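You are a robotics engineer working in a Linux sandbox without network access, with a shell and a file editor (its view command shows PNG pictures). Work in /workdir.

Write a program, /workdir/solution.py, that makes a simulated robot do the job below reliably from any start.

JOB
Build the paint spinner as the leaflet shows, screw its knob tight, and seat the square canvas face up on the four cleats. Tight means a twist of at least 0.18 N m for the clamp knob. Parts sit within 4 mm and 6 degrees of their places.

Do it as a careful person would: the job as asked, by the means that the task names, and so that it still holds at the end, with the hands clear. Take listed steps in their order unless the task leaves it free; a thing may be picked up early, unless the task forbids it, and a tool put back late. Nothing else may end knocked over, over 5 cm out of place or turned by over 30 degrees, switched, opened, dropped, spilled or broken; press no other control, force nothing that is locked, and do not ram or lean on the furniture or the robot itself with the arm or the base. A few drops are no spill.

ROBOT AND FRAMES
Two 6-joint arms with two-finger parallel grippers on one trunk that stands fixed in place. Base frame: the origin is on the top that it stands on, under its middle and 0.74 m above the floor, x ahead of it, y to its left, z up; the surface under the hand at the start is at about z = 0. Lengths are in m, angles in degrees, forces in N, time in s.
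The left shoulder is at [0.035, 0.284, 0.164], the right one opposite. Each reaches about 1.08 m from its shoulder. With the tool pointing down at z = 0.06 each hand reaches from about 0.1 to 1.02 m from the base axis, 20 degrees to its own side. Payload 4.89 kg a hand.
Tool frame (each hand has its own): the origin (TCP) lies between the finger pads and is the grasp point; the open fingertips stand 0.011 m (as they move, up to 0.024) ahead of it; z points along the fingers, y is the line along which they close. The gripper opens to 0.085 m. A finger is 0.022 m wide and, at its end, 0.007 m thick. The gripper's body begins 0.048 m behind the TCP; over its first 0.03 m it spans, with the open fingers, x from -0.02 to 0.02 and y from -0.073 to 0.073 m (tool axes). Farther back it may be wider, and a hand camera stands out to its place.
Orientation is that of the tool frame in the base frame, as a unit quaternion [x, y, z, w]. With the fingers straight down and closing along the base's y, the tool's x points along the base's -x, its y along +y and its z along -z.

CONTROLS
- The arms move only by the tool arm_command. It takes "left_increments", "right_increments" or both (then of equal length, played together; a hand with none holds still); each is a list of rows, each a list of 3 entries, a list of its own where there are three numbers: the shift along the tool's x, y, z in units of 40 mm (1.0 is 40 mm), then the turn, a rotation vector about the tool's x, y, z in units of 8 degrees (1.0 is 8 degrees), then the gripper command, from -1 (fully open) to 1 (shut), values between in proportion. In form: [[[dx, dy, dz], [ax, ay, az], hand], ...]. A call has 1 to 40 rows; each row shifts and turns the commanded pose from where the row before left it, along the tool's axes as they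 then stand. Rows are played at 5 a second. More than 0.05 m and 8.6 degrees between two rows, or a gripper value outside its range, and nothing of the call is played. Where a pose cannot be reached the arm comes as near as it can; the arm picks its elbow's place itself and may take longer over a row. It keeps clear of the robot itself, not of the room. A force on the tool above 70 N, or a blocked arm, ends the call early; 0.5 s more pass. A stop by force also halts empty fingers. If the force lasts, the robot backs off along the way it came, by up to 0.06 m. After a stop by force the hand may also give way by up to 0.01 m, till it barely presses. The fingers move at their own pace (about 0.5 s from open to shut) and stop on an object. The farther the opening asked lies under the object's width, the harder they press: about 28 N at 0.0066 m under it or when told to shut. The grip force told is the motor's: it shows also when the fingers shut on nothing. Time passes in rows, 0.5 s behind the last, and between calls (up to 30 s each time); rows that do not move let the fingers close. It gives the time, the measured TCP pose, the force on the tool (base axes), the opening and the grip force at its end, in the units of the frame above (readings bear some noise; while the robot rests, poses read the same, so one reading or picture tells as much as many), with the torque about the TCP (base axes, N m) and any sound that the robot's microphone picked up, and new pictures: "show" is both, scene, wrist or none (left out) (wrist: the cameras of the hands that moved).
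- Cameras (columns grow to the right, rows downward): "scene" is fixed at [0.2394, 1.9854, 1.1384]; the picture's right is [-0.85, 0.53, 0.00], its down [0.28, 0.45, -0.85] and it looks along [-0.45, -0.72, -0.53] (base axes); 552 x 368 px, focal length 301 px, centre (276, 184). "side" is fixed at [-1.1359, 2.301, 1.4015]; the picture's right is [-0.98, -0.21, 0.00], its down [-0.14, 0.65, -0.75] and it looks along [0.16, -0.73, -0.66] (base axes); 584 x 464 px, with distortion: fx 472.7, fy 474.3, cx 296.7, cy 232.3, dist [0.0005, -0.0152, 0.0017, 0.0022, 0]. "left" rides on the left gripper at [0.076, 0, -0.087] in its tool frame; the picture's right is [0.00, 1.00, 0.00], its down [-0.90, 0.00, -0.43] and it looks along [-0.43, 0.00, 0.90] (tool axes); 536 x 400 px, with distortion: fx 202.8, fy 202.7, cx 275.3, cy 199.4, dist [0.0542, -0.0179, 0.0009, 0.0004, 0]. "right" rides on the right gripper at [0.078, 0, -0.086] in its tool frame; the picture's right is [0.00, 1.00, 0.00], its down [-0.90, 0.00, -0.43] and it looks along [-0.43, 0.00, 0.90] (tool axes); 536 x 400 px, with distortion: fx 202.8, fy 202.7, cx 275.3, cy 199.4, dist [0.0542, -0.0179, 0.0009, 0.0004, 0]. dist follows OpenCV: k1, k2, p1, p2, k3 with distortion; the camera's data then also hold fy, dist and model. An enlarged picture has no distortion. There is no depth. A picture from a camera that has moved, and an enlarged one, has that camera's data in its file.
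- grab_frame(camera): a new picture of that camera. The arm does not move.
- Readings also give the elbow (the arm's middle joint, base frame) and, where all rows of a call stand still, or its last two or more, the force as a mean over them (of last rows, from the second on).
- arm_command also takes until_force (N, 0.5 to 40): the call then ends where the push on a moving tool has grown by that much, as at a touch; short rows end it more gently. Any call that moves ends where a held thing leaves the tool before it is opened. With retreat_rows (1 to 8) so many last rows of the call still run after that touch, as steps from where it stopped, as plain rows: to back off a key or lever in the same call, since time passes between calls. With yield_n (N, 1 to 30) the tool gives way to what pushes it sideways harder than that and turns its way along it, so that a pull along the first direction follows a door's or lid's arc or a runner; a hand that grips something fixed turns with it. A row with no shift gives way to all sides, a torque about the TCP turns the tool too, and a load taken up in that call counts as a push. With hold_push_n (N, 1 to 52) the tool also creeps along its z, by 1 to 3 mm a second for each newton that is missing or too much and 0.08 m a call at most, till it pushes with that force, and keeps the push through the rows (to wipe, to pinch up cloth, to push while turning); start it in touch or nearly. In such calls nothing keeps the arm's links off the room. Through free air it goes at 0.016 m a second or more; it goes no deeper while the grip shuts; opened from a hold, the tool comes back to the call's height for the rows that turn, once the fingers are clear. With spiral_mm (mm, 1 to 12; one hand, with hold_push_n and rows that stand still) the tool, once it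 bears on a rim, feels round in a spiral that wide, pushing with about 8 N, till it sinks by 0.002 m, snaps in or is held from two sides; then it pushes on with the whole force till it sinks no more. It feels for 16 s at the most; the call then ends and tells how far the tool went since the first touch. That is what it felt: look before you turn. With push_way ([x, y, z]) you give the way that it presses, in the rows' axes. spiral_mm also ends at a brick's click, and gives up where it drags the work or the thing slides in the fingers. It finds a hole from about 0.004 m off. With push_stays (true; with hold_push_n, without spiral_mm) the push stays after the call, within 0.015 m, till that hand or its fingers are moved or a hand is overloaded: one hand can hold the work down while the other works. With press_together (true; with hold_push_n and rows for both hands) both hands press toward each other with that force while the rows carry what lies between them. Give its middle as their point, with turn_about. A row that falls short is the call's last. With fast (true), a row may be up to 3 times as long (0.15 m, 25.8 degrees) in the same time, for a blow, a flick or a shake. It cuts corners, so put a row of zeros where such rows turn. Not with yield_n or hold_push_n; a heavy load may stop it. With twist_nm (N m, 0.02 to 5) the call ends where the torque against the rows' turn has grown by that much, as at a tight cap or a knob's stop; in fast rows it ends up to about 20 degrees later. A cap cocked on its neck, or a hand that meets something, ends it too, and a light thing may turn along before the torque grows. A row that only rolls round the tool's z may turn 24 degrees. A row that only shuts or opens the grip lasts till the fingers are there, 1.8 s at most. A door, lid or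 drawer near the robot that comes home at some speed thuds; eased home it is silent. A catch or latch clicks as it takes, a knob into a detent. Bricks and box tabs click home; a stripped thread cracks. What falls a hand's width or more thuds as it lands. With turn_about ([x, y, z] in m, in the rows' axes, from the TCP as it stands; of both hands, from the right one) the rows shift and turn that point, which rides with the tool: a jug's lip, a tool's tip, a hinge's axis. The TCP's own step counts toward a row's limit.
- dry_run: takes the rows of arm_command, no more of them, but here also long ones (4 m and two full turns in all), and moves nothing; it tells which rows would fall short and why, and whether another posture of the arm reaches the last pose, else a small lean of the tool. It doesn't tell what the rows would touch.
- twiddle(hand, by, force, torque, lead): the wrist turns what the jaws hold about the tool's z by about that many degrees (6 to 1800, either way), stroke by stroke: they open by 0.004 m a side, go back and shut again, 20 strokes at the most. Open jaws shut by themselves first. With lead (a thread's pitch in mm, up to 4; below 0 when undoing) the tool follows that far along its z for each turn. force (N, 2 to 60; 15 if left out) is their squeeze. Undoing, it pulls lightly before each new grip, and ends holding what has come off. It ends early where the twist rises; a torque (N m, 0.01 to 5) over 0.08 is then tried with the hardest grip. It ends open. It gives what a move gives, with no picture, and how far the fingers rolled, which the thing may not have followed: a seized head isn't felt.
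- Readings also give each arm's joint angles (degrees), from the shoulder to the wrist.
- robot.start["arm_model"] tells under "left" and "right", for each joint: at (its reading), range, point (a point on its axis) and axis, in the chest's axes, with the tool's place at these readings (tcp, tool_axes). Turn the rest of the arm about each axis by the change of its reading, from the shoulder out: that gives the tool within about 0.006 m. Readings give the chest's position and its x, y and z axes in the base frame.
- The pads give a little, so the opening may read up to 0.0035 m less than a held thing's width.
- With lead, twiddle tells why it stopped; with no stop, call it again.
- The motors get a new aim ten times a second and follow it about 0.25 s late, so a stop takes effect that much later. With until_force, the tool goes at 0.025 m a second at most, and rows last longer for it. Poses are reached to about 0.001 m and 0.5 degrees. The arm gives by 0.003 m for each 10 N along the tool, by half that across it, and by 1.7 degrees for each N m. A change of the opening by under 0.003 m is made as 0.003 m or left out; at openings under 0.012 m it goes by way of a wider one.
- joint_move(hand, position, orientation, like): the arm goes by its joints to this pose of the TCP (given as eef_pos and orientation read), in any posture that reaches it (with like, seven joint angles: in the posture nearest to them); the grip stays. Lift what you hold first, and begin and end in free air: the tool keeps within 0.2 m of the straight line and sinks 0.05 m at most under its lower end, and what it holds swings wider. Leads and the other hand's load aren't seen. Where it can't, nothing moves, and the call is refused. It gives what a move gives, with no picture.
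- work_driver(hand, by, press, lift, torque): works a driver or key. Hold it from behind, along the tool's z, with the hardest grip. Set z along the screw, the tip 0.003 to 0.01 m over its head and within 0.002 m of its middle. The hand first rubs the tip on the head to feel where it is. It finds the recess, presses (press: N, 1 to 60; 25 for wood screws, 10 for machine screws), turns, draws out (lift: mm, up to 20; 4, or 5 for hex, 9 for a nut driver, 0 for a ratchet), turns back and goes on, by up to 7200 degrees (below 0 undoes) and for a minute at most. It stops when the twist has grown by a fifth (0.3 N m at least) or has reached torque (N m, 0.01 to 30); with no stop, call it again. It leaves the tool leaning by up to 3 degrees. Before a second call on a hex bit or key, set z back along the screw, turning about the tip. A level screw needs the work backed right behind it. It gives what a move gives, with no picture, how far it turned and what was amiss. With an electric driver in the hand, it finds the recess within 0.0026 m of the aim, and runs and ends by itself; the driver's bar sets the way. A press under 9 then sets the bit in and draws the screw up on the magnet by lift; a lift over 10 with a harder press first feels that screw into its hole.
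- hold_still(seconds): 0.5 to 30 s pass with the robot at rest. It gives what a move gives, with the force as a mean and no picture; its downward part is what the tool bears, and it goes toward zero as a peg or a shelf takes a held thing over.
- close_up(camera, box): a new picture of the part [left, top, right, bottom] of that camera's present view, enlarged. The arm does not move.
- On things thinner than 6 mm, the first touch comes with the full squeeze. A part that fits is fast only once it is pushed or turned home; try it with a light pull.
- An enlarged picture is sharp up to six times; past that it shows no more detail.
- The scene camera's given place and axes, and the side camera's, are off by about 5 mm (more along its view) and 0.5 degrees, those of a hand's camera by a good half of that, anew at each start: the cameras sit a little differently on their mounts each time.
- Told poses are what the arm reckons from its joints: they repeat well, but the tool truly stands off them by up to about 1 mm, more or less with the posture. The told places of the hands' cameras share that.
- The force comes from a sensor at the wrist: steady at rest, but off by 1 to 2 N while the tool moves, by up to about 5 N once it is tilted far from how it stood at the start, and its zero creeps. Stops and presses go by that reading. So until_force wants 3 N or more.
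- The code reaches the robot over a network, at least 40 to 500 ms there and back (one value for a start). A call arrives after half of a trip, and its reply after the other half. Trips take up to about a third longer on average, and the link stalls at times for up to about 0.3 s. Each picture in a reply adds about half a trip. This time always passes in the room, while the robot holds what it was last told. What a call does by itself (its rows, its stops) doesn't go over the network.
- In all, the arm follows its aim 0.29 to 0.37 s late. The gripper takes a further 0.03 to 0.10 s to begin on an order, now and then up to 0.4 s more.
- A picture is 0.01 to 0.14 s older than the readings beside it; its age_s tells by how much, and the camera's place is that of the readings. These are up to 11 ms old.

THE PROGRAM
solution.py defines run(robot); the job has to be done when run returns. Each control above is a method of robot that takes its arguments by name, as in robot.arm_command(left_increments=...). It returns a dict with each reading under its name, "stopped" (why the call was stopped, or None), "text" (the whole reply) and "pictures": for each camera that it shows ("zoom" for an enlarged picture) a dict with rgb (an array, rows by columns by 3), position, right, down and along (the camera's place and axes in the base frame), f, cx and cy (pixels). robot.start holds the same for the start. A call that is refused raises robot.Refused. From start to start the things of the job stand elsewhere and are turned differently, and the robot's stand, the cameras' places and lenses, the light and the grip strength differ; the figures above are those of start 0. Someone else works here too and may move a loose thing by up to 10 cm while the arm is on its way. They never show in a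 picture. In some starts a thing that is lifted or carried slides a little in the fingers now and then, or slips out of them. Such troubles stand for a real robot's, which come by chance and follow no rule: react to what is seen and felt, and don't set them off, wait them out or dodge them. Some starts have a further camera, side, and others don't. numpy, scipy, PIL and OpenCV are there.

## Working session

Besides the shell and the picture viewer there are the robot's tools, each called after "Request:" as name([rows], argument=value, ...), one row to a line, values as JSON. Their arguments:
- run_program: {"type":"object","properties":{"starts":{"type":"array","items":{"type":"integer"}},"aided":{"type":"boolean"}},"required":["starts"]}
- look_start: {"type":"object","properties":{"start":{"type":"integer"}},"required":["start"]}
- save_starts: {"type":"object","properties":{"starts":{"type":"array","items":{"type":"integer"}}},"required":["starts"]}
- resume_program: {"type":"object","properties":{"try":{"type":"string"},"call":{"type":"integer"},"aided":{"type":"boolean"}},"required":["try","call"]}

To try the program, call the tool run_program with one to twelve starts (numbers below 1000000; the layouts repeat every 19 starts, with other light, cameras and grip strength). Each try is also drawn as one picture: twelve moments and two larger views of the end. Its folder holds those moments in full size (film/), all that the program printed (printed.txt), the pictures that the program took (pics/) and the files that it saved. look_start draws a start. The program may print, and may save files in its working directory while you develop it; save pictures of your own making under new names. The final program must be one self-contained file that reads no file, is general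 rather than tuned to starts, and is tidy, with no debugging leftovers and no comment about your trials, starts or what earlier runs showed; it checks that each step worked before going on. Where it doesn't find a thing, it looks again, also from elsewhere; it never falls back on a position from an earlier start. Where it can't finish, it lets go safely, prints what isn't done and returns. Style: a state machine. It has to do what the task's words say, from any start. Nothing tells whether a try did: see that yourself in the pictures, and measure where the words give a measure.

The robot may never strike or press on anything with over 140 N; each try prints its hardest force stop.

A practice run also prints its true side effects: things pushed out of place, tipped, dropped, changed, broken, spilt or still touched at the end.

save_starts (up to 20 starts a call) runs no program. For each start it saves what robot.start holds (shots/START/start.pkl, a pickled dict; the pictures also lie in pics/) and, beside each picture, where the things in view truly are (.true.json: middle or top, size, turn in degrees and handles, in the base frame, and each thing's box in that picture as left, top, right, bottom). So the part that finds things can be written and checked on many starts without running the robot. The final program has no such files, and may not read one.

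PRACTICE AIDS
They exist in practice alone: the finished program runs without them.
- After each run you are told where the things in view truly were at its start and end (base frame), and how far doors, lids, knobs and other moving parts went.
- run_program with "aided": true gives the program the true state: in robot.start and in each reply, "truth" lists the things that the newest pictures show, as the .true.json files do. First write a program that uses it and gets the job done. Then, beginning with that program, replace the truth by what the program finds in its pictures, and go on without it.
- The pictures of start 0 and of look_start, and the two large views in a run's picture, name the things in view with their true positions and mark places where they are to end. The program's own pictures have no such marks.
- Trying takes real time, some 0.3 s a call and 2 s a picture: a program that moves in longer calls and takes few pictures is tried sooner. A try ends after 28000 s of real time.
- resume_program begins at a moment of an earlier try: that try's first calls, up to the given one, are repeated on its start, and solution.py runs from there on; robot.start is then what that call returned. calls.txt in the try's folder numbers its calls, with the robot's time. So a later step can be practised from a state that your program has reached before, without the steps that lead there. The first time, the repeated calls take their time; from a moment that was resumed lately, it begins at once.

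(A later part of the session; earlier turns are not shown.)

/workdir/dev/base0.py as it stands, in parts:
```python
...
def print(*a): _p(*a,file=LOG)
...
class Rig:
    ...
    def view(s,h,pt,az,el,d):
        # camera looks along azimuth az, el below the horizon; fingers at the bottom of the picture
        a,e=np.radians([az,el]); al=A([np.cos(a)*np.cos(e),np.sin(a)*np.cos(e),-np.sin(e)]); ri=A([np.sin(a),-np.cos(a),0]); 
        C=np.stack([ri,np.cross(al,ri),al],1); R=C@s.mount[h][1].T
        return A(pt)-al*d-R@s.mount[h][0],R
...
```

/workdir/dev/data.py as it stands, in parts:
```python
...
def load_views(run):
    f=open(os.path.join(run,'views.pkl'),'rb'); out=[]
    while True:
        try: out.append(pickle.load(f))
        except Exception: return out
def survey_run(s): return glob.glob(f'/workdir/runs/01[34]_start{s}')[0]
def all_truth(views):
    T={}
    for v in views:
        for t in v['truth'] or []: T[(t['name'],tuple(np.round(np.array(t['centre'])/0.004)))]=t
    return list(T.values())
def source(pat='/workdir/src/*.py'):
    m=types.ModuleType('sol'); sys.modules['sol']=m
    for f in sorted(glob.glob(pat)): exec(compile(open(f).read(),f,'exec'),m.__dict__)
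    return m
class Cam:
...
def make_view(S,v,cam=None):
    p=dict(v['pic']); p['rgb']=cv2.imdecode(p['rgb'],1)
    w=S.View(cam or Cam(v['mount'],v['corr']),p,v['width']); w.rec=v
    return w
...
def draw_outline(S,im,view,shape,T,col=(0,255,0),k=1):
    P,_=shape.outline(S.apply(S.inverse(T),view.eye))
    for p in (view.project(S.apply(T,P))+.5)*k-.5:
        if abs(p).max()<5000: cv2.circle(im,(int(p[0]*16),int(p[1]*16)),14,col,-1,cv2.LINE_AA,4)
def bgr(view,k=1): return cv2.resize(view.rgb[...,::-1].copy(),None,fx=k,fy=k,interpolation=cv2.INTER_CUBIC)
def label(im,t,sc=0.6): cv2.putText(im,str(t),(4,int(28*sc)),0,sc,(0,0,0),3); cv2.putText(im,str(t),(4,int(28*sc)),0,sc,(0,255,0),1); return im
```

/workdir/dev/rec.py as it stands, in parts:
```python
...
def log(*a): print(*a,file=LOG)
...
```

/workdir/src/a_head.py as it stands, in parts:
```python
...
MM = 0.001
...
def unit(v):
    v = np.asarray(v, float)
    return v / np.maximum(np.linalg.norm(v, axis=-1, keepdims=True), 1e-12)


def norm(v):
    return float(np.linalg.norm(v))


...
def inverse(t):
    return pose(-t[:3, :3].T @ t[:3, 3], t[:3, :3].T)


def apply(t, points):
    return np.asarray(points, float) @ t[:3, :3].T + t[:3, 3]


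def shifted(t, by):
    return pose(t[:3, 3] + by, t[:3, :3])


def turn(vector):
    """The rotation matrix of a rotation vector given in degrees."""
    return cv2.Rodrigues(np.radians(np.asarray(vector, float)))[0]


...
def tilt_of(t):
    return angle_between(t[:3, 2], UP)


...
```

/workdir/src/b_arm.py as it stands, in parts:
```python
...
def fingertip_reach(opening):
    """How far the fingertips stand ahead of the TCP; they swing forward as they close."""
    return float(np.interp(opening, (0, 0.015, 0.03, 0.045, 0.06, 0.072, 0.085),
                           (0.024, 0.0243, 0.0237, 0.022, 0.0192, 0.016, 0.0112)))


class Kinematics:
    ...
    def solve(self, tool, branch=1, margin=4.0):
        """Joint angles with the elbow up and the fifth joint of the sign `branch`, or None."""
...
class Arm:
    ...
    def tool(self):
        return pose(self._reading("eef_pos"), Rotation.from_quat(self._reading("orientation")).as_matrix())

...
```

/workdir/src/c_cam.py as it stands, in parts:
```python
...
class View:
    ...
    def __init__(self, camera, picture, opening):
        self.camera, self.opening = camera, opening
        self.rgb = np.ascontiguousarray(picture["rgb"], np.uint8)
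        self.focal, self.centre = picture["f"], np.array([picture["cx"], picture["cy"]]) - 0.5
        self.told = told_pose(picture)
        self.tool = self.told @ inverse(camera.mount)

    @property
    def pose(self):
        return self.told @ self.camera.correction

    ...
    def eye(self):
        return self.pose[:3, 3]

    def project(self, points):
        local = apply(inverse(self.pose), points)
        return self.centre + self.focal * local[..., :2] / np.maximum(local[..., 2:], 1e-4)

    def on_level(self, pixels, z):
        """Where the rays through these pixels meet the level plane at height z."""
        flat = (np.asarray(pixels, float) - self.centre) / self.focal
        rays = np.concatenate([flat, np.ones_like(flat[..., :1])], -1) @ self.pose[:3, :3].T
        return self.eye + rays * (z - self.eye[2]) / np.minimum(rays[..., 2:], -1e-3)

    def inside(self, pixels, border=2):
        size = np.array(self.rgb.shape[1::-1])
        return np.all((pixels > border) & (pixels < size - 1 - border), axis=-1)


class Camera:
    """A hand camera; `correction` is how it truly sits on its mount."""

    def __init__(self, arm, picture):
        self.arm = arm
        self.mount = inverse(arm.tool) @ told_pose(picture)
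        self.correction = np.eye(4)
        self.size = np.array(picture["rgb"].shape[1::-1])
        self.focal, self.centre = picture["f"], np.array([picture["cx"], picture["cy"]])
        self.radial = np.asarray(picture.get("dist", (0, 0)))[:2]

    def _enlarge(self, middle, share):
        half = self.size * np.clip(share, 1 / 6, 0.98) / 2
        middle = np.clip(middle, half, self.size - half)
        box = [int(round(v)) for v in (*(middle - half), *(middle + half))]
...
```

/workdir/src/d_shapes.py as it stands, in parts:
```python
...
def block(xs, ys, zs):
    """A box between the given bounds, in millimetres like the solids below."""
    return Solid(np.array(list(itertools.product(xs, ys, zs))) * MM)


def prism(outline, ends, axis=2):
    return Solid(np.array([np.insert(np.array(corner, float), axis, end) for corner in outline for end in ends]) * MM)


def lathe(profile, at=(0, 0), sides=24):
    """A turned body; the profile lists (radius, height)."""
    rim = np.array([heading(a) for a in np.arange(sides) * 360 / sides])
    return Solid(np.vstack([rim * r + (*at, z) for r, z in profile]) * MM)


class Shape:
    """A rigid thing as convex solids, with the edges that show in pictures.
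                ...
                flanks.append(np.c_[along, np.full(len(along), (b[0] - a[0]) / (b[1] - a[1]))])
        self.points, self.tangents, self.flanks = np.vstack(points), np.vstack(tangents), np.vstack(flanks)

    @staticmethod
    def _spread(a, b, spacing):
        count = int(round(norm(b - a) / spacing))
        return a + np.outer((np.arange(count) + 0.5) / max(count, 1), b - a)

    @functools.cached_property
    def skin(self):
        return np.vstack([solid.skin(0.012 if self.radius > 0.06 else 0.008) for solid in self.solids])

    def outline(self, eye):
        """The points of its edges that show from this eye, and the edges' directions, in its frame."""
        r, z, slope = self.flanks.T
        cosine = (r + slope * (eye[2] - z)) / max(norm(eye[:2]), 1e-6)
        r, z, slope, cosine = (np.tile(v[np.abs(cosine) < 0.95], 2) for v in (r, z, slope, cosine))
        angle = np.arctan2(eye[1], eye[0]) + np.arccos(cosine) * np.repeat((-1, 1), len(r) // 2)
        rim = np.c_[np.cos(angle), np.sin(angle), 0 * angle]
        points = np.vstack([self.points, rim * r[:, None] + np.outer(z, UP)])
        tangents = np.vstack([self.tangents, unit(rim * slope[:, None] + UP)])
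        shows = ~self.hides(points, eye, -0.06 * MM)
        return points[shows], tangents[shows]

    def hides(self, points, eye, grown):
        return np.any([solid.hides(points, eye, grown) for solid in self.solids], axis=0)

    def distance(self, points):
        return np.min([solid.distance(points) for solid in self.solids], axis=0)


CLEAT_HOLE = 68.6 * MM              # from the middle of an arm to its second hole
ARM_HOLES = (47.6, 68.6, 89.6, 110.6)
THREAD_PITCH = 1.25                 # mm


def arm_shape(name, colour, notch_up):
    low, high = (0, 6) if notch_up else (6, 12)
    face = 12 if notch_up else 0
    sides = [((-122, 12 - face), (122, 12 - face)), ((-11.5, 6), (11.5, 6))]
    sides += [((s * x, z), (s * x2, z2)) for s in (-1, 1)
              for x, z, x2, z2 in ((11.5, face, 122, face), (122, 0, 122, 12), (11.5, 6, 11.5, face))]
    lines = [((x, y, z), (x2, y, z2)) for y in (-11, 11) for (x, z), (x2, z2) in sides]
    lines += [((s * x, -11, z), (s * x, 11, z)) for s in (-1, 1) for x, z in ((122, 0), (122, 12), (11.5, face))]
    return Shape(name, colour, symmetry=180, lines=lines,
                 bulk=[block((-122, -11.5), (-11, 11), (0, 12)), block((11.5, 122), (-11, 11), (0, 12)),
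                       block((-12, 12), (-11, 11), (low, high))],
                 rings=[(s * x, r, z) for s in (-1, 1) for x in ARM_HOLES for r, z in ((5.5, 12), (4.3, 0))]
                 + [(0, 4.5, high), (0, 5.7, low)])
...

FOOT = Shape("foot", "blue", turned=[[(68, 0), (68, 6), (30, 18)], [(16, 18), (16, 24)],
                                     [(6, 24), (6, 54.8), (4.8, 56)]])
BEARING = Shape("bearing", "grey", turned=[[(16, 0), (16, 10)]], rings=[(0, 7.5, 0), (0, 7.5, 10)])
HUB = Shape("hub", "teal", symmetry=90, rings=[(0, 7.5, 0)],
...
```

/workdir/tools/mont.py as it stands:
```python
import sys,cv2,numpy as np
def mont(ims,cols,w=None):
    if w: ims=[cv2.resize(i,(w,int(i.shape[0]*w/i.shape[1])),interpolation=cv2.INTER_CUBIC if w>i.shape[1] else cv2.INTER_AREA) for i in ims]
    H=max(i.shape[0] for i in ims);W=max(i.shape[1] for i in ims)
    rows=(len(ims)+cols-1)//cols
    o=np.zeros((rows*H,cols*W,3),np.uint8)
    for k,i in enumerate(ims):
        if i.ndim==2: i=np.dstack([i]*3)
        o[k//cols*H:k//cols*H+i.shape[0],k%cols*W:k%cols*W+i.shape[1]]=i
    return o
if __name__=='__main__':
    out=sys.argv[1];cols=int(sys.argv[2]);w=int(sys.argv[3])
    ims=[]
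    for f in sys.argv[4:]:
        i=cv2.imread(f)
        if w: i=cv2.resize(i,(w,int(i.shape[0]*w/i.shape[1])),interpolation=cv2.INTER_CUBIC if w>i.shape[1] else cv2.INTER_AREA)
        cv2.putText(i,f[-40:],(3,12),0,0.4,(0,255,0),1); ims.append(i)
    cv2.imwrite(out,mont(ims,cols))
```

View /tmp/m.png

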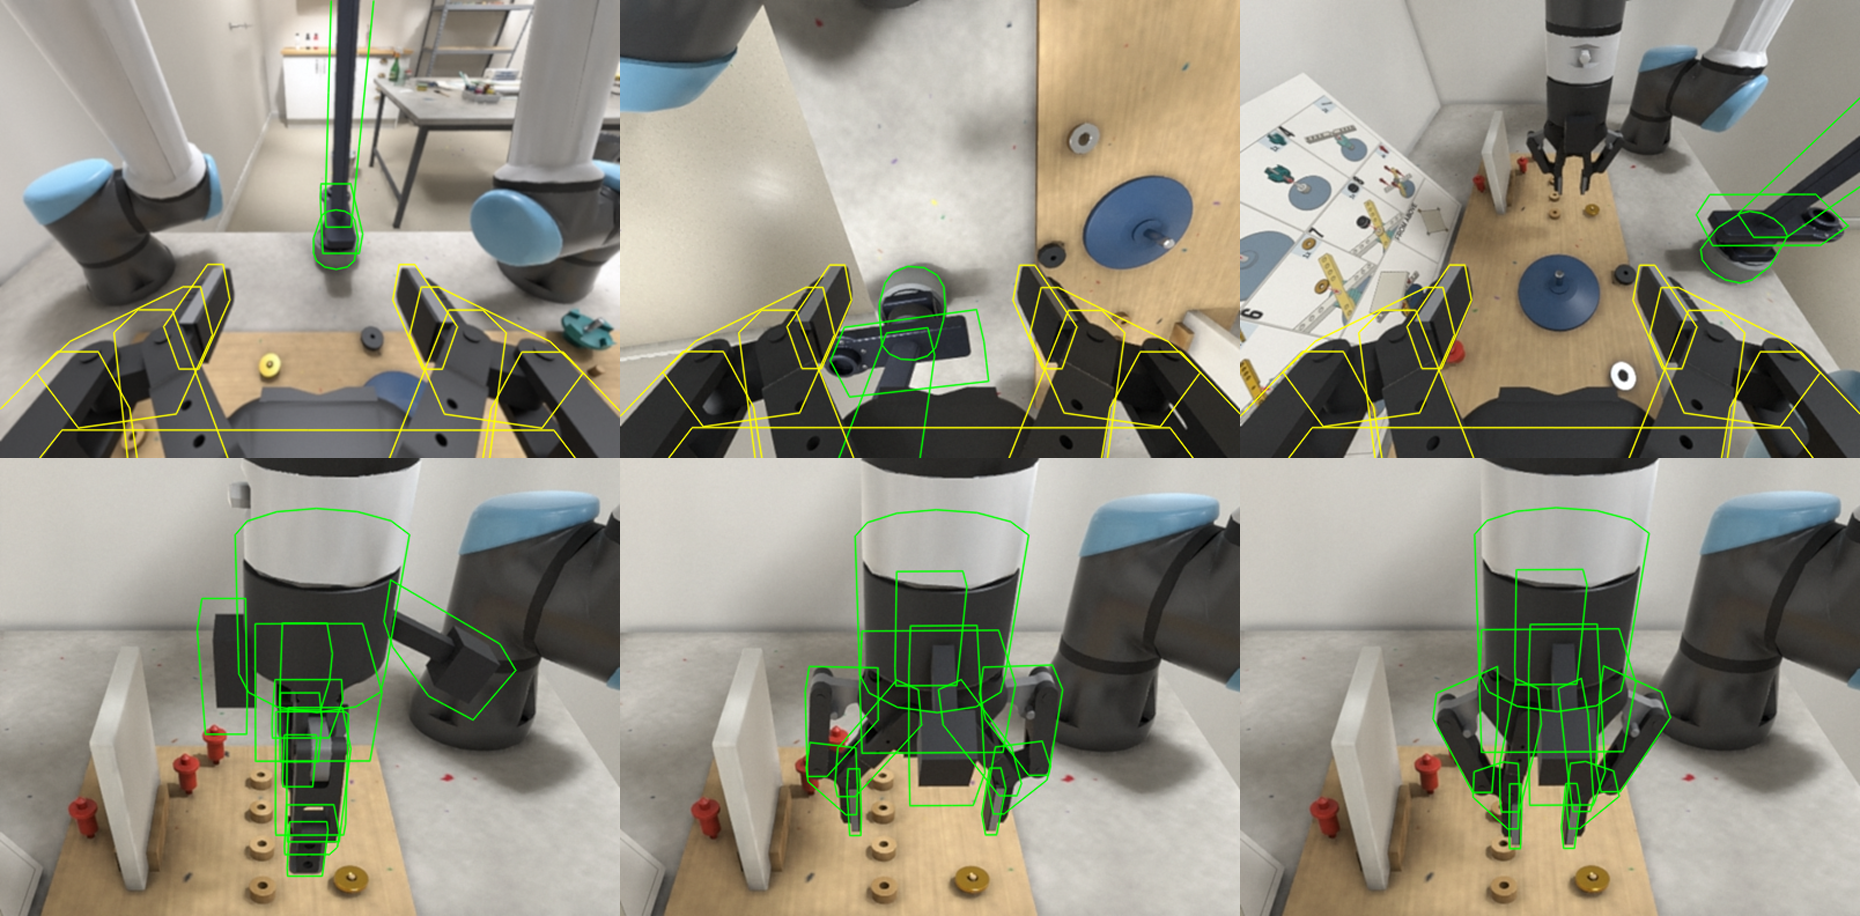

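```bash
cd /workdir && python3 - <<'E'
s=open('src/d_shapes.py').read()
a=s.index('@functools.cache\ndef hand_shape')
s=s[:a]+'''@functools.cache
def finger_shape(opening):
    """The fingers and the palm in the tool frame, opened to so many whole millimetres."""
    half, tip = opening / 2, fingertip_reach(opening * MM) / MM
    knuckle = np.interp(opening, (0, 45, 85), (62, 68, 69)), np.interp(opening, (0, 45, 85), (-69, -80, -93))
    pad = [(half, tip), (half + 7.5, tip), (half + 7.5, tip - 38), (half, tip - 38)]
    joint = [(half + y, tip - z) for y, z in ((2, 20), (9, 20), (31, 46), (31, 56), (2, 52))]
    link = [(half + 2, tip - 39), (half + 13, tip - 39), (half + 14, tip - 48), (19, -82), (6, -76)]
    lever = [(half + 19, tip - 50), (half + 31, tip - 50), knuckle, (30, -92), (30, -76)]
    fingers = [prism([(side * y, z) for y, z in outline], (-x, x), axis=0)
               for side in (-1, 1) for outline, x in ((pad, 11), (joint, 13.5), (link, 19.5), (lever, 14))]
    return Shape("fingers", bulk=fingers + [block((-35, 35), (-39, 39), (-105, -68))])


WRIST = Shape("wrist and camera", bulk=[
    lathe([(40, -160), (40, -95)], sides=12), block((-57, -36), (-18, 18), (-124, -75)),
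    prism([(62, -92), (88, -78), (102, -104), (38, -134), (38, -116)], (-15, 15), axis=1)])


class Thing:
    """A shape at a pose; the pose is None while it is not known."""

    def __init__(self, shape, place=None):
        self.shape, self.name, self.pose = shape, shape.name, place

    @property
    def middle(self):
        return apply(self.pose, self.shape.middle)

    @property
    def corners(self):
        return apply(self.pose, self.shape.corners)

    def hides(self, points, eye, grown=0.7 * MM):
        back = inverse(self.pose)
        return self.shape.hides(apply(back, points), apply(back, eye), grown)

    def distance(self, points):
        return self.shape.distance(apply(inverse(self.pose), points))


def fingers_at(tool, opening):
    return Thing(finger_shape(int(np.clip(round(opening / MM), 0, 85))), tool)
'''
s=s.replace('''        return np.any([solid.hides(points, eye, grown) for solid in self.solids], axis=0)
''','''        hidden, rays = np.zeros(len(points), bool), unit(points - eye)
        for solid in self.solids:
            to = solid.middle - eye
            near = ~hidden & (to @ to - (rays @ to) ** 2 < (solid.radius + 2 * abs(grown)) ** 2)
            if near.any():
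                hidden[near] = solid.hides(points[near], eye, grown)
        return hidden
''')
open('src/d_shapes.py','w').write(s)
s=open('src/c_cam.py').read()
s=s.replace('''        self.camera, self.opening = camera, opening
''','''        self.camera = camera
''').replace('''        self.tool = self.told @ inverse(camera.mount)
''','''        self.tool = self.told @ inverse(camera.mount)
        self.fingers = fingers_at(self.tool, opening)
        self._slopes = {}
''').replace('''        return np.all((pixels > border) & (pixels < size - 1 - border), axis=-1)
''','''        return np.all((pixels > border) & (pixels < size - 1 - border), axis=-1)

    def pixel_size(self, point):
        return max(apply(inverse(self.pose), point)[2], 0.03) / self.focal

    def slopes(self, blur):
        """The contrast across and down at about this blur, in units of the picture's own grain."""
        level = int(np.clip(round(2 * np.log2(blur)), 0, 5))
        if level not in self._slopes:
            blur = 2 ** (level / 2)
            tones = np.log(cv2.GaussianBlur(self.rgb.astype(np.float32), (0, 0), blur) + 12)
            tones = (tones @ np.float32([[0.3, 1.0, 0.4], [0.4, -1.0, 0.4], [0.3, 0.0, -0.8]])) * blur
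            across, down = (cv2.Scharr(tones, -1, dx, 1 - dx) / 12.8 for dx in (1, 0))
            grain = np.sqrt(np.percentile((across ** 2 + down ** 2).sum(2)[::3, ::3], 35)) * 1.5 + 0.02
            self._slopes[level] = np.float32(across / grain), np.float32(down / grain)
        return self._slopes[level]
''')
open('src/c_cam.py','w').write(s)
E
cat > src/e_fit.py <<'E'


# ---------------------------------------------------------------------------- fitting shapes to views

def sample(image, pixels):
    grid = np.ascontiguousarray(pixels, np.float32)
    return cv2.remap(image, grid, None, cv2.INTER_LINEAR, borderMode=cv2.BORDER_CONSTANT)


def showing(view, shape, place, screens=()):
    """The edge points of a shape that show in a view, their pixels, and the edges' normals there."""
    points, tangents = shape.outline(apply(inverse(place), view.eye))
    points, tangents = apply(place, points), tangents @ place[:3, :3].T
    pixels = view.project(points)
    keep = view.inside(pixels)
    for screen in (view.fingers, *screens):
        keep[keep] = ~screen.hides(points[keep], view.eye)
    along = unit(view.project(points[keep] + 1e-4 * tangents[keep]) - pixels[keep])
    return points[keep], pixels[keep], along[:, ::-1] * (1, -1)


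def nearest_edges(view, pixels, normals, reach):
    """How far along each normal the likeliest edge lies, in pixels, and how sure it is (0 to 1)."""
    blur = max(1.0, reach / 5)
    offsets = np.linspace(-reach - 1, reach + 1, 2 * int(reach / blur * 1.3 + 2) + 1)
    across, down = (sample(slope, pixels[:, None] + offsets[:, None] * normals[:, None]) for slope in view.slopes(blur))
    nx, ny = normals[:, :1, None], normals[:, 1:, None]
    step, skew = np.linalg.norm(across * nx + down * ny, axis=2), np.linalg.norm(down * nx - across * ny, axis=2)
    before, here, after = step[:, :-2], step[:, 1:-1], step[:, 2:]
    strength = np.maximum(here - 1.5 * skew[:, 1:-1] - 0.6, 0) * (here > before) * (here >= after)
    sureness = strength / (strength + 1.5)
    best = np.arange(len(pixels)), np.argmax(sureness * np.exp(-(offsets[1:-1] / reach) ** 2), axis=1)
    between = (after - before)[best] / np.maximum(2 * (2 * here - before - after)[best], 1e-6)
    return offsets[1:-1][best[1]] + np.clip(between, -0.5, 0.5) * (offsets[1] - offsets[0]), sureness[best]


def edge_planes(view, shape, place, screens, reach):
    """Edge points, the planes through the eye in which they are seen to lie, and the sureness."""
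    points, pixels, normals = showing(view, shape, place, screens)
    if len(points) < 4:
        return np.empty((0, 3)), np.empty((0, 4)), np.empty(0)
    offsets, sureness = nearest_edges(view, pixels, normals, max(2.5, reach / view.pixel_size(points.mean(0))))
    level = ((pixels - view.centre) * normals).sum(1) + offsets
    planes = unit(np.c_[normals, -level / view.focal]) @ view.pose[:3, :3].T
    return points, np.c_[planes, -planes @ view.eye], sureness


class Fit:
    """Where a shape fits the edges in some views, and the `share` of its edges that lie on theirs.

    `leeway` tells how far it may plausibly be from the guess: three shifts and three turns, along
    and about the columns of `axes`.
    """

    def __init__(self, views, shape, guess, leeway, screens=(), reach=1.5 * MM, axes=np.eye(3)):
        self.pose = guess
        pivot = apply(guess, shape.middle)
        scale = np.kron(np.eye(2), axes) * np.r_[leeway[:3], np.radians(leeway[3:])]
        finest = max(0.45 * MM, 2 * min(view.pixel_size(pivot) for view in views))
        change = np.zeros(6)
        for span in (*np.geomspace(max(reach, finest), finest, 4 + int(reach / (1.5 * MM))), finest):
            found = [edge_planes(view, shape, self.pose, screens, span) for view in views]
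            points, planes, sureness = (np.concatenate(column) for column in zip(*found))
            points = apply(inverse(self.pose), points)
            for _ in range(4):
                placed = apply(self.pose, points)
                misses = (placed * planes[:, :3]).sum(1) + planes[:, 3]
                weights = sureness / (1 + (3 * misses / span) ** 2) * 400 / finest ** 2 / max(len(points), 100)
                slopes = np.c_[planes[:, :3], np.cross(placed - apply(self.pose, shape.middle), planes[:, :3])] @ scale
                change -= np.linalg.solve(slopes.T * weights @ slopes + np.eye(6), slopes.T @ (weights * misses) + change)
                shift, spin = np.split(scale @ change, 2)
                self.pose = pose(pivot + shift, turn(np.degrees(spin))) @ shifted(guess, -pivot)
        self.count = len(points)
        self.share = float(np.sum(np.minimum(3 * sureness, 1) * np.exp(-(misses / finest) ** 2)) / max(len(points), 30))


def search(view, shape, guesses, reach, screens=(), keep=1, level=True):
    """Shifts each guess by up to `reach` to where its edges run like the picture's; gives the best."""
    middle = apply(guesses[0], shape.middle)
    cell = max(1.0, max(0.6 * MM, reach / 25) / view.pixel_size(middle))
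    steps = int(np.ceil(reach / view.pixel_size(middle) / cell))
    across, down = view.slopes(0.6 * cell)
    grain = np.dstack([(across ** 2 - down ** 2).sum(2), 2 * (across * down).sum(2)])
    grain /= (across ** 2 + down ** 2).sum(2, keepdims=True) + 12
    grain = cv2.resize(grain, None, fx=1 / cell, fy=1 / cell, interpolation=cv2.INTER_AREA)
    grain = np.pad(grain.transpose(2, 0, 1), ((0, 0), (steps, steps + 2), (steps, steps + 2)))
    windows = np.lib.stride_tricks.sliding_window_view(grain, (2 * steps + 1,) * 2, axis=(1, 2))
    results = []
    for guess in guesses:
        _, pixels, normals = showing(view, shape, guess, screens)
        column, row = ((pixels + 0.5) / cell).astype(int).T
        nx, ny = np.float32(normals.T)
        score = np.tensordot(np.array([nx ** 2 - ny ** 2, 2 * nx * ny]), windows[:, row, column]) / max(len(nx), 30)
        offset = (np.array(np.unravel_index(score.argmax(), score.shape))[::-1] - steps) * cell
        middle = apply(guess, shape.middle)
        if level:
            shift = view.on_level(view.project(middle) + offset, middle[2]) - middle
        else:
            shift = view.pose[:3, :2] @ offset * view.pixel_size(middle)
        results.append((score.max(), shifted(guess, shift)))
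    return [place for _, place in sorted(results, key=lambda result: -result[0])[:keep]]
E
cat > /tmp/t.py <<'E'
import sys,time; sys.path.insert(0,'/workdir/dev')
from data import *
S=source()
SP=S.Shape('spindle',turned=[[(6,54.8),(4.8,56)]])
ims=[]
for s in (3,):
    R=load_views(survey_run(s)); T=all_truth(R); F=np.array([t for t in T if t['name']=='spinner foot'][0]['centre']); F[2]=0.009
    for r in [r for r in R if r['tag']=='calib'][:6]:
        v=make_view(S,r); t=time.time()
        g=S.search(v,S.FOOT,[S.pose(F)],0.012)[0]
        f=S.Fit([v],S.FOOT,g,(.005,.005,.005,.3,.3,0)); print(f.pose[:3,3]-F,f.share,f.count,time.time()-t)
        im=bgr(v); draw_outline(S,im,v,S.FOOT,f.pose); ims.append(im)
cv2.imwrite('/tmp/m.png',mont(ims,3))
E
python3 /tmp/t.py
```

```text
[ 0.     -0.0009 -0.0065] 0.5654699330396702 173 0.05718493461608887
[-0.     -0.0001 -0.0051] 0.4960303773199218 172 0.04714179039001465
[-0.0013 -0.0007 -0.0061] 0.575002274985557 172 0.06614995002746582
[-0.0009 -0.0007 -0.0035] 0.42909509049903755 138 0.0589594841003418
[ 0.0005  0.0002 -0.0062] 0.5518504182675357 170 0.05745410919189453
[ 0.0009 -0.0002 -0.0064] 0.4967264920720988 171 0.049275875091552734
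```

View /tmp/m.png

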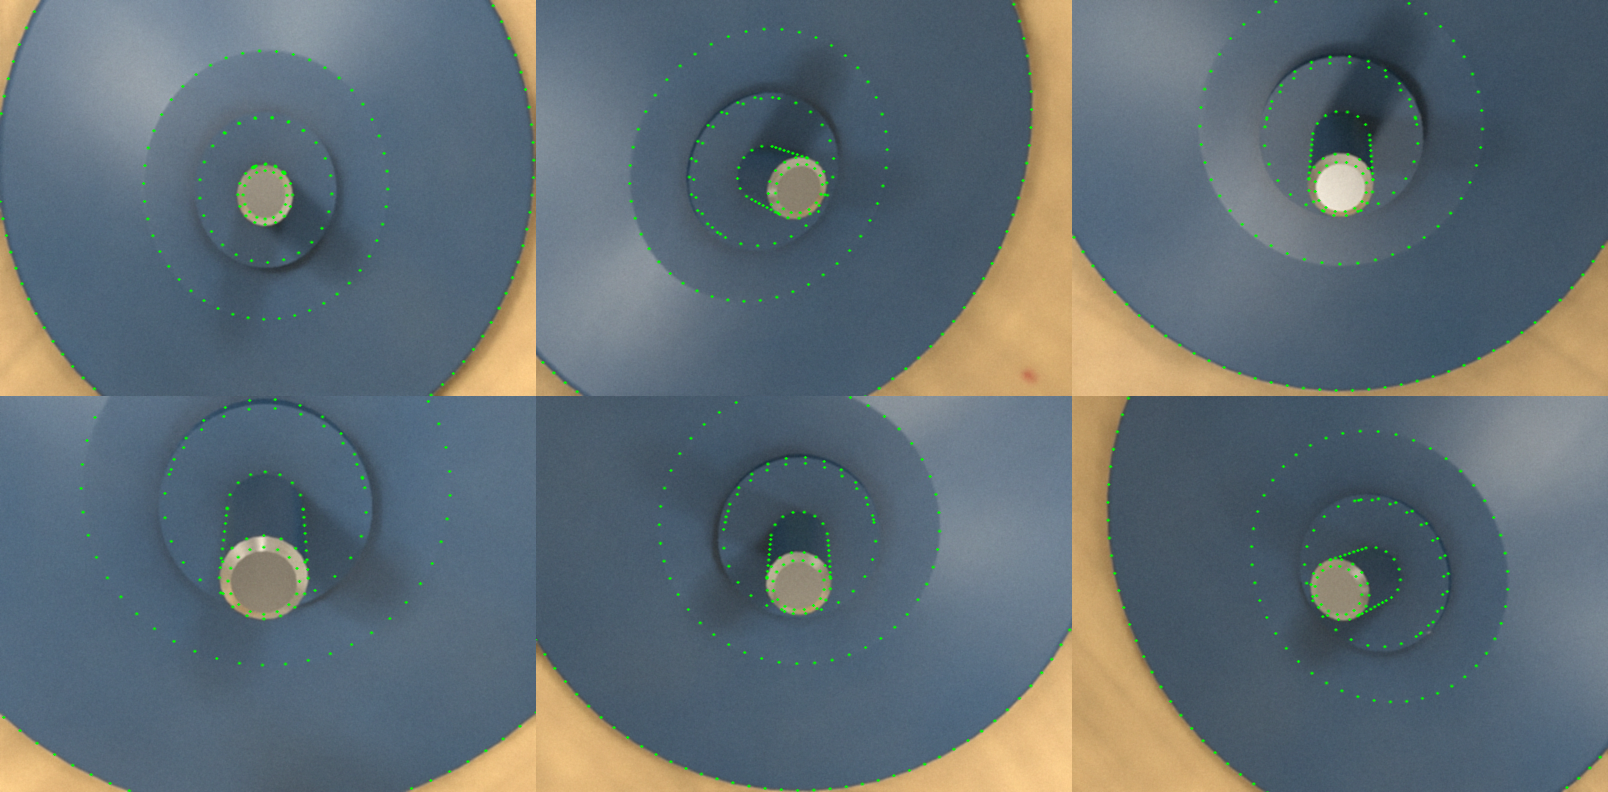

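```bash
cd /workdir && cat > /tmp/t.py <<'E'
import sys,time,pickle; sys.path.insert(0,'/workdir/dev')
from data import *
from scipy.optimize import least_squares
S=source()
SP=S.Shape('spindle',turned=[[(6,54.8),(4.8,56)]])
C={}; E=[]
for s in range(19):
    R=load_views(survey_run(s)); T=all_truth(R); F=np.array([t for t in T if t['name']=='spinner foot'][0]['centre']); F[2]=0.009
    out=[]
    for h in('left','right'):
        V=[];PX=[];sh=[]
        for r in [r for r in R if r['tag']=='calib' and r['hand']==h]:
            v=make_view(S,r)
            g=S.search(v,S.FOOT,[S.pose(F)],0.012)[0]
            g=S.search(v,SP,[g],0.004)[0]
            f=S.Fit([v],SP,g,(.003,.003,.003,0,0,0)); V.append(v); PX.append(v.project(S.apply(f.pose,SP.middle))); sh.append(f.share)
        def res(x):
            c=S.pose(x[3:6],S.turn(x[6:9])); r=[]
            for v,p in zip(V,PX):
                v.camera.correction=c; r+=list((v.project(x[:3])-p)*v.pixel_size(x[:3])/0.00012)
            return np.r_[r,x[3:6]/0.003,x[6:9]/0.3]
        o=least_squares(res,np.r_[F+SP.middle,np.zeros(6)],x_scale=[.001]*6+[.1]*3); x=o.x
        C[s,h]=S.pose(x[3:6],S.turn(x[6:9])); E.append(np.r_[(x[:3]-F-SP.middle)*1e3,x[3:6]*1e3,x[6:9],np.sqrt((o.fun[:12]**2).mean())*0.12,min(sh)])
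E=np.array(E); np.set_printoptions(precision=2)
print(E[:12]); print('mean',E.mean(0)); print('std',E.std(0)); print('max',abs(E).max(0)); print('L-R',(E[::2,:3]-E[1::2,:3]).std(0),abs(E[::2,:3]-E[1::2,:3]).max(0),E[:,-1].min())
pickle.dump(C,open('/workdir/dev/corr.pkl','wb'))
E
python3 /tmp/t.py
```

```text
[[-0.37 -0.57 -0.97  1.98 -2.31 -1.22 -0.22  0.02  0.32  0.06  0.65]
 [-0.3  -0.46  1.71  0.9   5.42  2.65 -0.02  0.25  0.16  0.08  0.62]
 [ 0.39 -0.03  2.05  1.15 -2.64 -0.79  0.01  0.24 -0.15  0.08  0.73]
 [-0.18 -0.13 -4.08 -0.   -0.19 -0.39  0.13 -0.25 -0.2   0.06  0.71]
 [ 0.01  0.69  5.01 -1.27  3.4   1.31 -0.1  -0.23  0.1   0.05  0.74]
 [ 0.71  0.49 -0.44  0.7  -2.52 -0.67 -0.27 -0.21  0.01  0.07  0.72]
 [-0.18 -0.36 -3.14  2.03  0.12 -2.08 -0.06 -0.42  0.21  0.11  0.59]
 [-0.11  0.67  1.16 -0.48 -0.49 -0.59 -0.07 -0.16  0.1   0.07  0.7 ]
 [-0.43  0.49 -1.22 -0.81  0.68  0.27  0.11  0.01  0.04  0.06  0.74]
 [ 0.84  0.86 -3.75 -1.68 -0.61 -0.05  0.18  0.13  0.27  0.05  0.71]
 [-0.2   0.37 -5.95 -1.42 -0.51 -0.29 -0.14  0.15  0.07  0.03  0.69]
 [ 0.27  0.38  3.58 -0.12  1.84  1.12 -0.29 -0.18  0.15  0.05  0.73]]
mean [-0.1   0.16 -0.8   0.24 -0.25 -0.12 -0.06 -0.07  0.01  0.07  0.7 ]
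std [0.56 0.56 3.1  2.37 1.85 0.91 0.17 0.16 0.17 0.02 0.04]
max [1.31 1.45 6.36 5.82 5.42 2.65 0.46 0.42 0.39 0.12 0.76]
L-R [0.67 0.57 4.56] [1.39 1.35 9.53] 0.5893215354280562
```

```bash
cd /workdir && sed -i 's|return np.r_\[r,x\[3:6\]/0.003,x\[6:9\]/0.3\]|return np.r_[r,x[3:6]/0.003,x[6:9]/0.25,(x[2]-F[2]-SP.middle[2])/0.0003]|' /tmp/t.py && python3 /tmp/t.py | tail -4; cp /tmp/t.py dev/t_calib.py
cat > /tmp/t.py <<'E'
import sys,time,pickle; sys.path.insert(0,'/workdir/dev')
from data import *
S=source(); C=pickle.load(open('/workdir/dev/corr.pkl','rb'))
ims=[];E=[[],[]]
for s in range(19):
    R=load_views(survey_run(s))
    for k,r in enumerate([r for r in R if r['tag']=='fingers']):
        v=make_view(S,r); v.camera.correction=C[s,r['hand']]; h=r['width']*500; tip=S.fingertip_reach(r['width'])*1e3
        P=S.Shape('pads',blocks=[S.block((-11,11),(a*h,a*(h+7.5)),(tip-37,tip)) for a in(-1,1)])
        v.fingers.pose=S.pose((5,5,5))
        f=S.Fit([v],P,v.tool,(.002,.002,.002,0,0,0),axes=v.tool[:3,:3]); E[k%2].append(np.r_[(S.inverse(v.tool)@f.pose)[:3,3]*1e3,f.share])
        if s==3 and k<2: im=bgr(v,1.5); draw_outline(S,im,v,P,v.tool,k=1.5); ims.append(im)
for e in E: print(np.mean(e,0),np.std(e,0))
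cv2.imwrite('/tmp/m.png',mont(ims,2))
E
python3 /tmp/t.py
```

```text
mean [-0.1   0.16 -0.01  0.23  0.09 -0.83 -0.06 -0.07  0.01  0.07  0.7 ]
std [0.56 0.56 0.03 2.36 1.56 3.4  0.16 0.16 0.17 0.02 0.04]
max [1.31 1.45 0.06 5.82 4.69 7.39 0.43 0.4  0.38 0.13 0.76]
L-R [0.67 0.56 0.05] [1.37 1.36 0.09] 0.5893215354280562
[ 0.4159  0.158  -1.1594  0.5196] [0.6045 0.4545 0.3846 0.0433]
[ 0.4184  0.1194 -1.2022  0.5967] [0.6154 0.4547 0.4728 0.0235]
```

View /tmp/m.png

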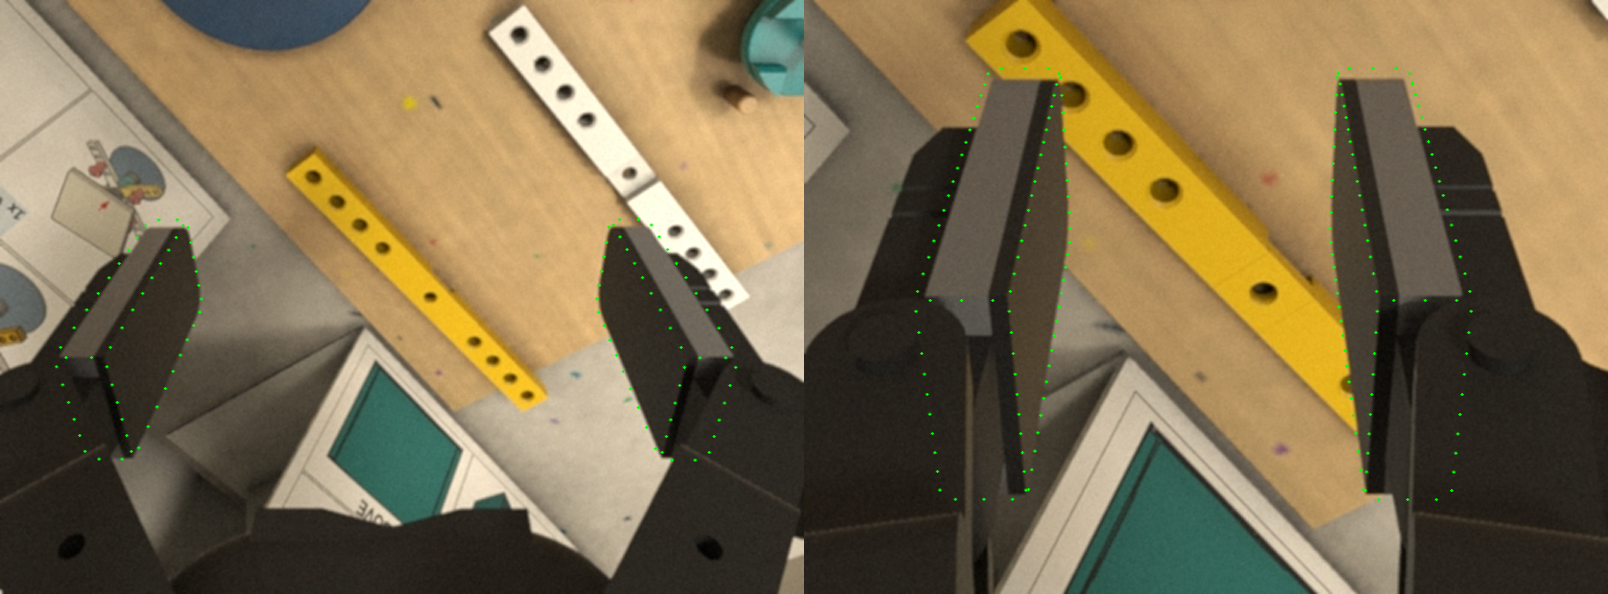

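```bash
cd /workdir && cat >> dev/data.py <<'E'
def ring_peaks(S,items,rs,zs,n=8,x0=0):
    """items: (view, pose, screens); strongest (r,z) rings in mm"""
    from scipy.ndimage import maximum_filter
    A=np.linspace(0,2*np.pi,90,endpoint=False); rim=np.c_[np.cos(A),np.sin(A),0*A]; tan=np.cross([0,0,1],rim)
    H=np.zeros((len(zs),len(rs))); N=H+1e-6
    for v,T in items:
        ax,ay=v.slopes(1.4)
        for i,z in enumerate(zs):
            P=S.apply(T,(rs[:,None,None]*rim+[x0,0,z])*1e-3); p=v.project(P); t=S.unit(v.project(P+1e-4*tan@T[:3,:3].T)-p)
            gx,gy=S.sample(ax,p),S.sample(ay,p)
            a=((gx*t[...,1:]-gy*t[...,:1])**2).sum(2); b=((gx*t[...,:1]+gy*t[...,1:])**2).sum(2)
            H[i]+=(a**.25-b**.25).sum(1); N[i]+=v.inside(p).sum(1)
    H/=N; I=np.argwhere(H==maximum_filter(H,(9,7))); I=sorted(I,key=lambda k:-H[tuple(k)])[:n]
    return [(round(float(rs[j]),2),round(float(zs[i]),2),round(float(H[i,j]),2)) for i,j in I]
E
cat > /tmp/t.py <<'E'
import sys,time,pickle; sys.path.insert(0,'/workdir/dev')
from data import *
S=source(); C=pickle.load(open('/workdir/dev/corr.pkl','rb'))
SP=S.Shape('spindle',turned=[[(6,54.8),(4.8,56)]])
items=[]
for s in range(0,19,4):
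    R=load_views(survey_run(s)); T=all_truth(R); F=np.array([t for t in T if t['name']=='spinner foot'][0]['centre']); F[2]=0.009
    for h in('left','right'):
        V=[make_view(S,r,Cam(r['mount'],C[s,h])) for r in R if r['tag']=='calib' and r['hand']==h]
        f=S.Fit(V,SP,S.pose(F),(.002,.002,.002,0,0,0)); items+=[(v,f.pose) for v in V]
print(ring_peaks(S,items,np.arange(64,70,.1),np.arange(-3,14,.25),3))
print(ring_peaks(S,items,np.arange(12,34,.1),np.arange(10,28,.25),4))
print(ring_peaks(S,items,np.arange(3,8,.05),np.arange(52,58,.1),3))
E
python3 /tmp/t.py
```

```text
[(67.5, 7.25, 3.09), (64.0, 6.0, 0.01), (65.9, -3.0, 0.01)]
[(17.0, 24.25, 1.35), (18.0, 25.5, 0.77), (18.3, 19.75, 0.63), (29.9, 19.5, 0.6)]
[(6.1, 54.9, 3.11), (4.4, 56.4, 1.45), (4.85, 57.9, 1.12)]
```

```bash
cd /workdir && python3 - <<'E'
s=open('src/d_shapes.py').read()
s=s.replace('''FOOT = Shape("foot", "blue", turned=[[(68, 0), (68, 6), (30, 18)], [(16, 18), (16, 24)],
                                     [(6, 24), (6, 54.8), (4.8, 56)]])
''','''FOOT = Shape("foot", "blue", turned=[[(67.5, 0), (67.5, 7), (30, 19)], [(17, 19), (17, 24)],
                                     [(6, 24), (6, 54.5), (4.5, 56)]])
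SPINDLE_TIP = Shape("spindle", turned=[[(6, 54.5), (4.5, 56)]])
''')
open('src/d_shapes.py','w').write(s)
E
sed -i "s/^SP=.*/SP=S.SPINDLE_TIP/" dev/t_calib.py; python3 dev/t_calib.py | tail -4
cat > dev/t_parts.py <<'E'
import sys,time,pickle; sys.path.insert(0,'/workdir/dev')
from data import *
S=source(); C=pickle.load(open('/workdir/dev/corr.pkl','rb'))
SH={'thrust bearing':S.BEARING,'spinner hub':S.HUB,'brass washer':S.WASHER,'clamp knob':S.KNOB,'canvas cleat':S.CLEAT,'lower arm':S.LOWER_ARM,'upper arm':S.UPPER_ARM,'square canvas':S.CANVAS}
def rots(sh,t):
    if sh is S.CANVAS: return [S.turn((0,-90,0))]
    if sh.symmetry==180: return [S.turn((0,0,t['yaw']+d)) for d in(-1,0,1)]
    R=[S.turn((0,0,a)) for a in range(0,sh.symmetry or 1,8)]
    if sh is S.CLEAT: R+=[S.turn((0,0,a))@S.turn((0,80,0)) for a in range(0,360,10)]
    if sh is S.HUB: R+=[S.turn((0,0,a))@S.turn((0,60,0))@S.turn((0,0,b)) for a in range(0,360,10) for b in (0,30,60)]
    if sh in(S.KNOB,S.BEARING): R+=[S.turn((0,0,a))@S.turn((0,20,0)) for a in range(0,360,45)]
    return R
ims=[]
for name in sys.argv[1].split(','):
  sh=SH[name]; E=[]
  for s in range(19):
    R=load_views(survey_run(s)); T=all_truth(R)
    for r in [r for r in R if r['tag']=='zoom:'+name]:
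        v=make_view(S,r,Cam(r['mount'],C[s,r['hand']])); t0=time.time()
        t=min((t for t in T if t['name']==name),key=lambda t:np.linalg.norm(v.project(t['centre'])-(268,200))); c=np.array(t['centre'])
        G=S.search(v,sh,[S.pose(c+(0.004,-0.005,0)-Q@sh.middle,Q) for Q in rots(sh,t)],0.012,keep=3)
        f=max((S.Fit([v],sh,g,(.003,.003,.0005,4,4,6)) for g in G),key=lambda f:f.share)
        E.append(np.r_[(S.apply(f.pose,sh.middle)-c)*1e3,S.tilt_of(f.pose)-t['tilt'],f.share,time.time()-t0])
        if len(sys.argv)>2 and (t['tilt']>5 and sh is not S.CANVAS or s<int(sys.argv[2])):
            k=1.0 if sh.radius>0.04 else 1.7; im=bgr(v,k); draw_outline(S,im,v,sh,f.pose,k=k); p=(v.project(c)*k).astype(int)
            im=np.pad(im,((200,200),(200,200),(0,0)))[p[1]+70:p[1]+330,p[0]+70:p[0]+330].copy(); ims.append(label(im,'%d %.2f t%d/%d'%(s,f.share,S.tilt_of(f.pose),t['tilt'])))
  E=np.array(E); np.set_printoptions(precision=2); print(name,'mean',E.mean(0),'max',abs(E).max(0)[:4],'minshare %.2f'%E[:,4].min())
if ims: cv2.imwrite('/tmp/m.png',mont(ims,7))
E
python3 dev/t_parts.py "thrust bearing,spinner hub,brass washer,clamp knob,canvas cleat,lower arm,upper arm,square canvas" 1
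```

```text
mean [-0.11  0.16 -0.    0.23 -0.07 -0.49 -0.06 -0.07  0.01  0.07  0.84]
std [0.56 0.55 0.03 2.36 1.56 3.42 0.16 0.16 0.17 0.02 0.06]
max [1.3  1.46 0.06 5.79 4.54 7.08 0.44 0.4  0.38 0.13 0.91]
L-R [0.67 0.56 0.05] [1.37 1.37 0.09] 0.6654127425289003
thrust bearing mean [-0.56 -0.01 -0.01  2.18  0.81  0.07] max [ 2.06  1.74  0.03 14.51] minshare 0.40
spinner hub mean [-0.34 -0.08 -0.12  0.78  0.6   0.38] max [1.65 1.62 0.25 3.38] minshare 0.49
brass washer mean [-0.22  0.1  -0.02  1.75  0.85  0.04] max [2.12 2.07 0.05 5.98] minshare 0.79
clamp knob mean [-0.18  0.   -0.    2.72  0.84  0.06] max [ 2.86  2.65  0.09 15.38] minshare 0.76
canvas cleat mean [-0.07  0.19 -0.03  0.52  0.8   0.11] max [1.95 2.39 0.19 2.17] minshare 0.52
lower arm mean [-0.25 -0.14  0.08  2.84  0.63  0.08] max [1.8  1.57 0.11 6.48] minshare 0.56
upper arm mean [-0.18  0.01  0.07  2.55  0.67  0.08] max [1.44 3.1  0.11 7.68] minshare 0.56
square canvas mean [ 0.1   0.61 -0.08  0.04  0.82  0.05] max [1.66 3.21 0.24 0.98] minshare 0.68
```

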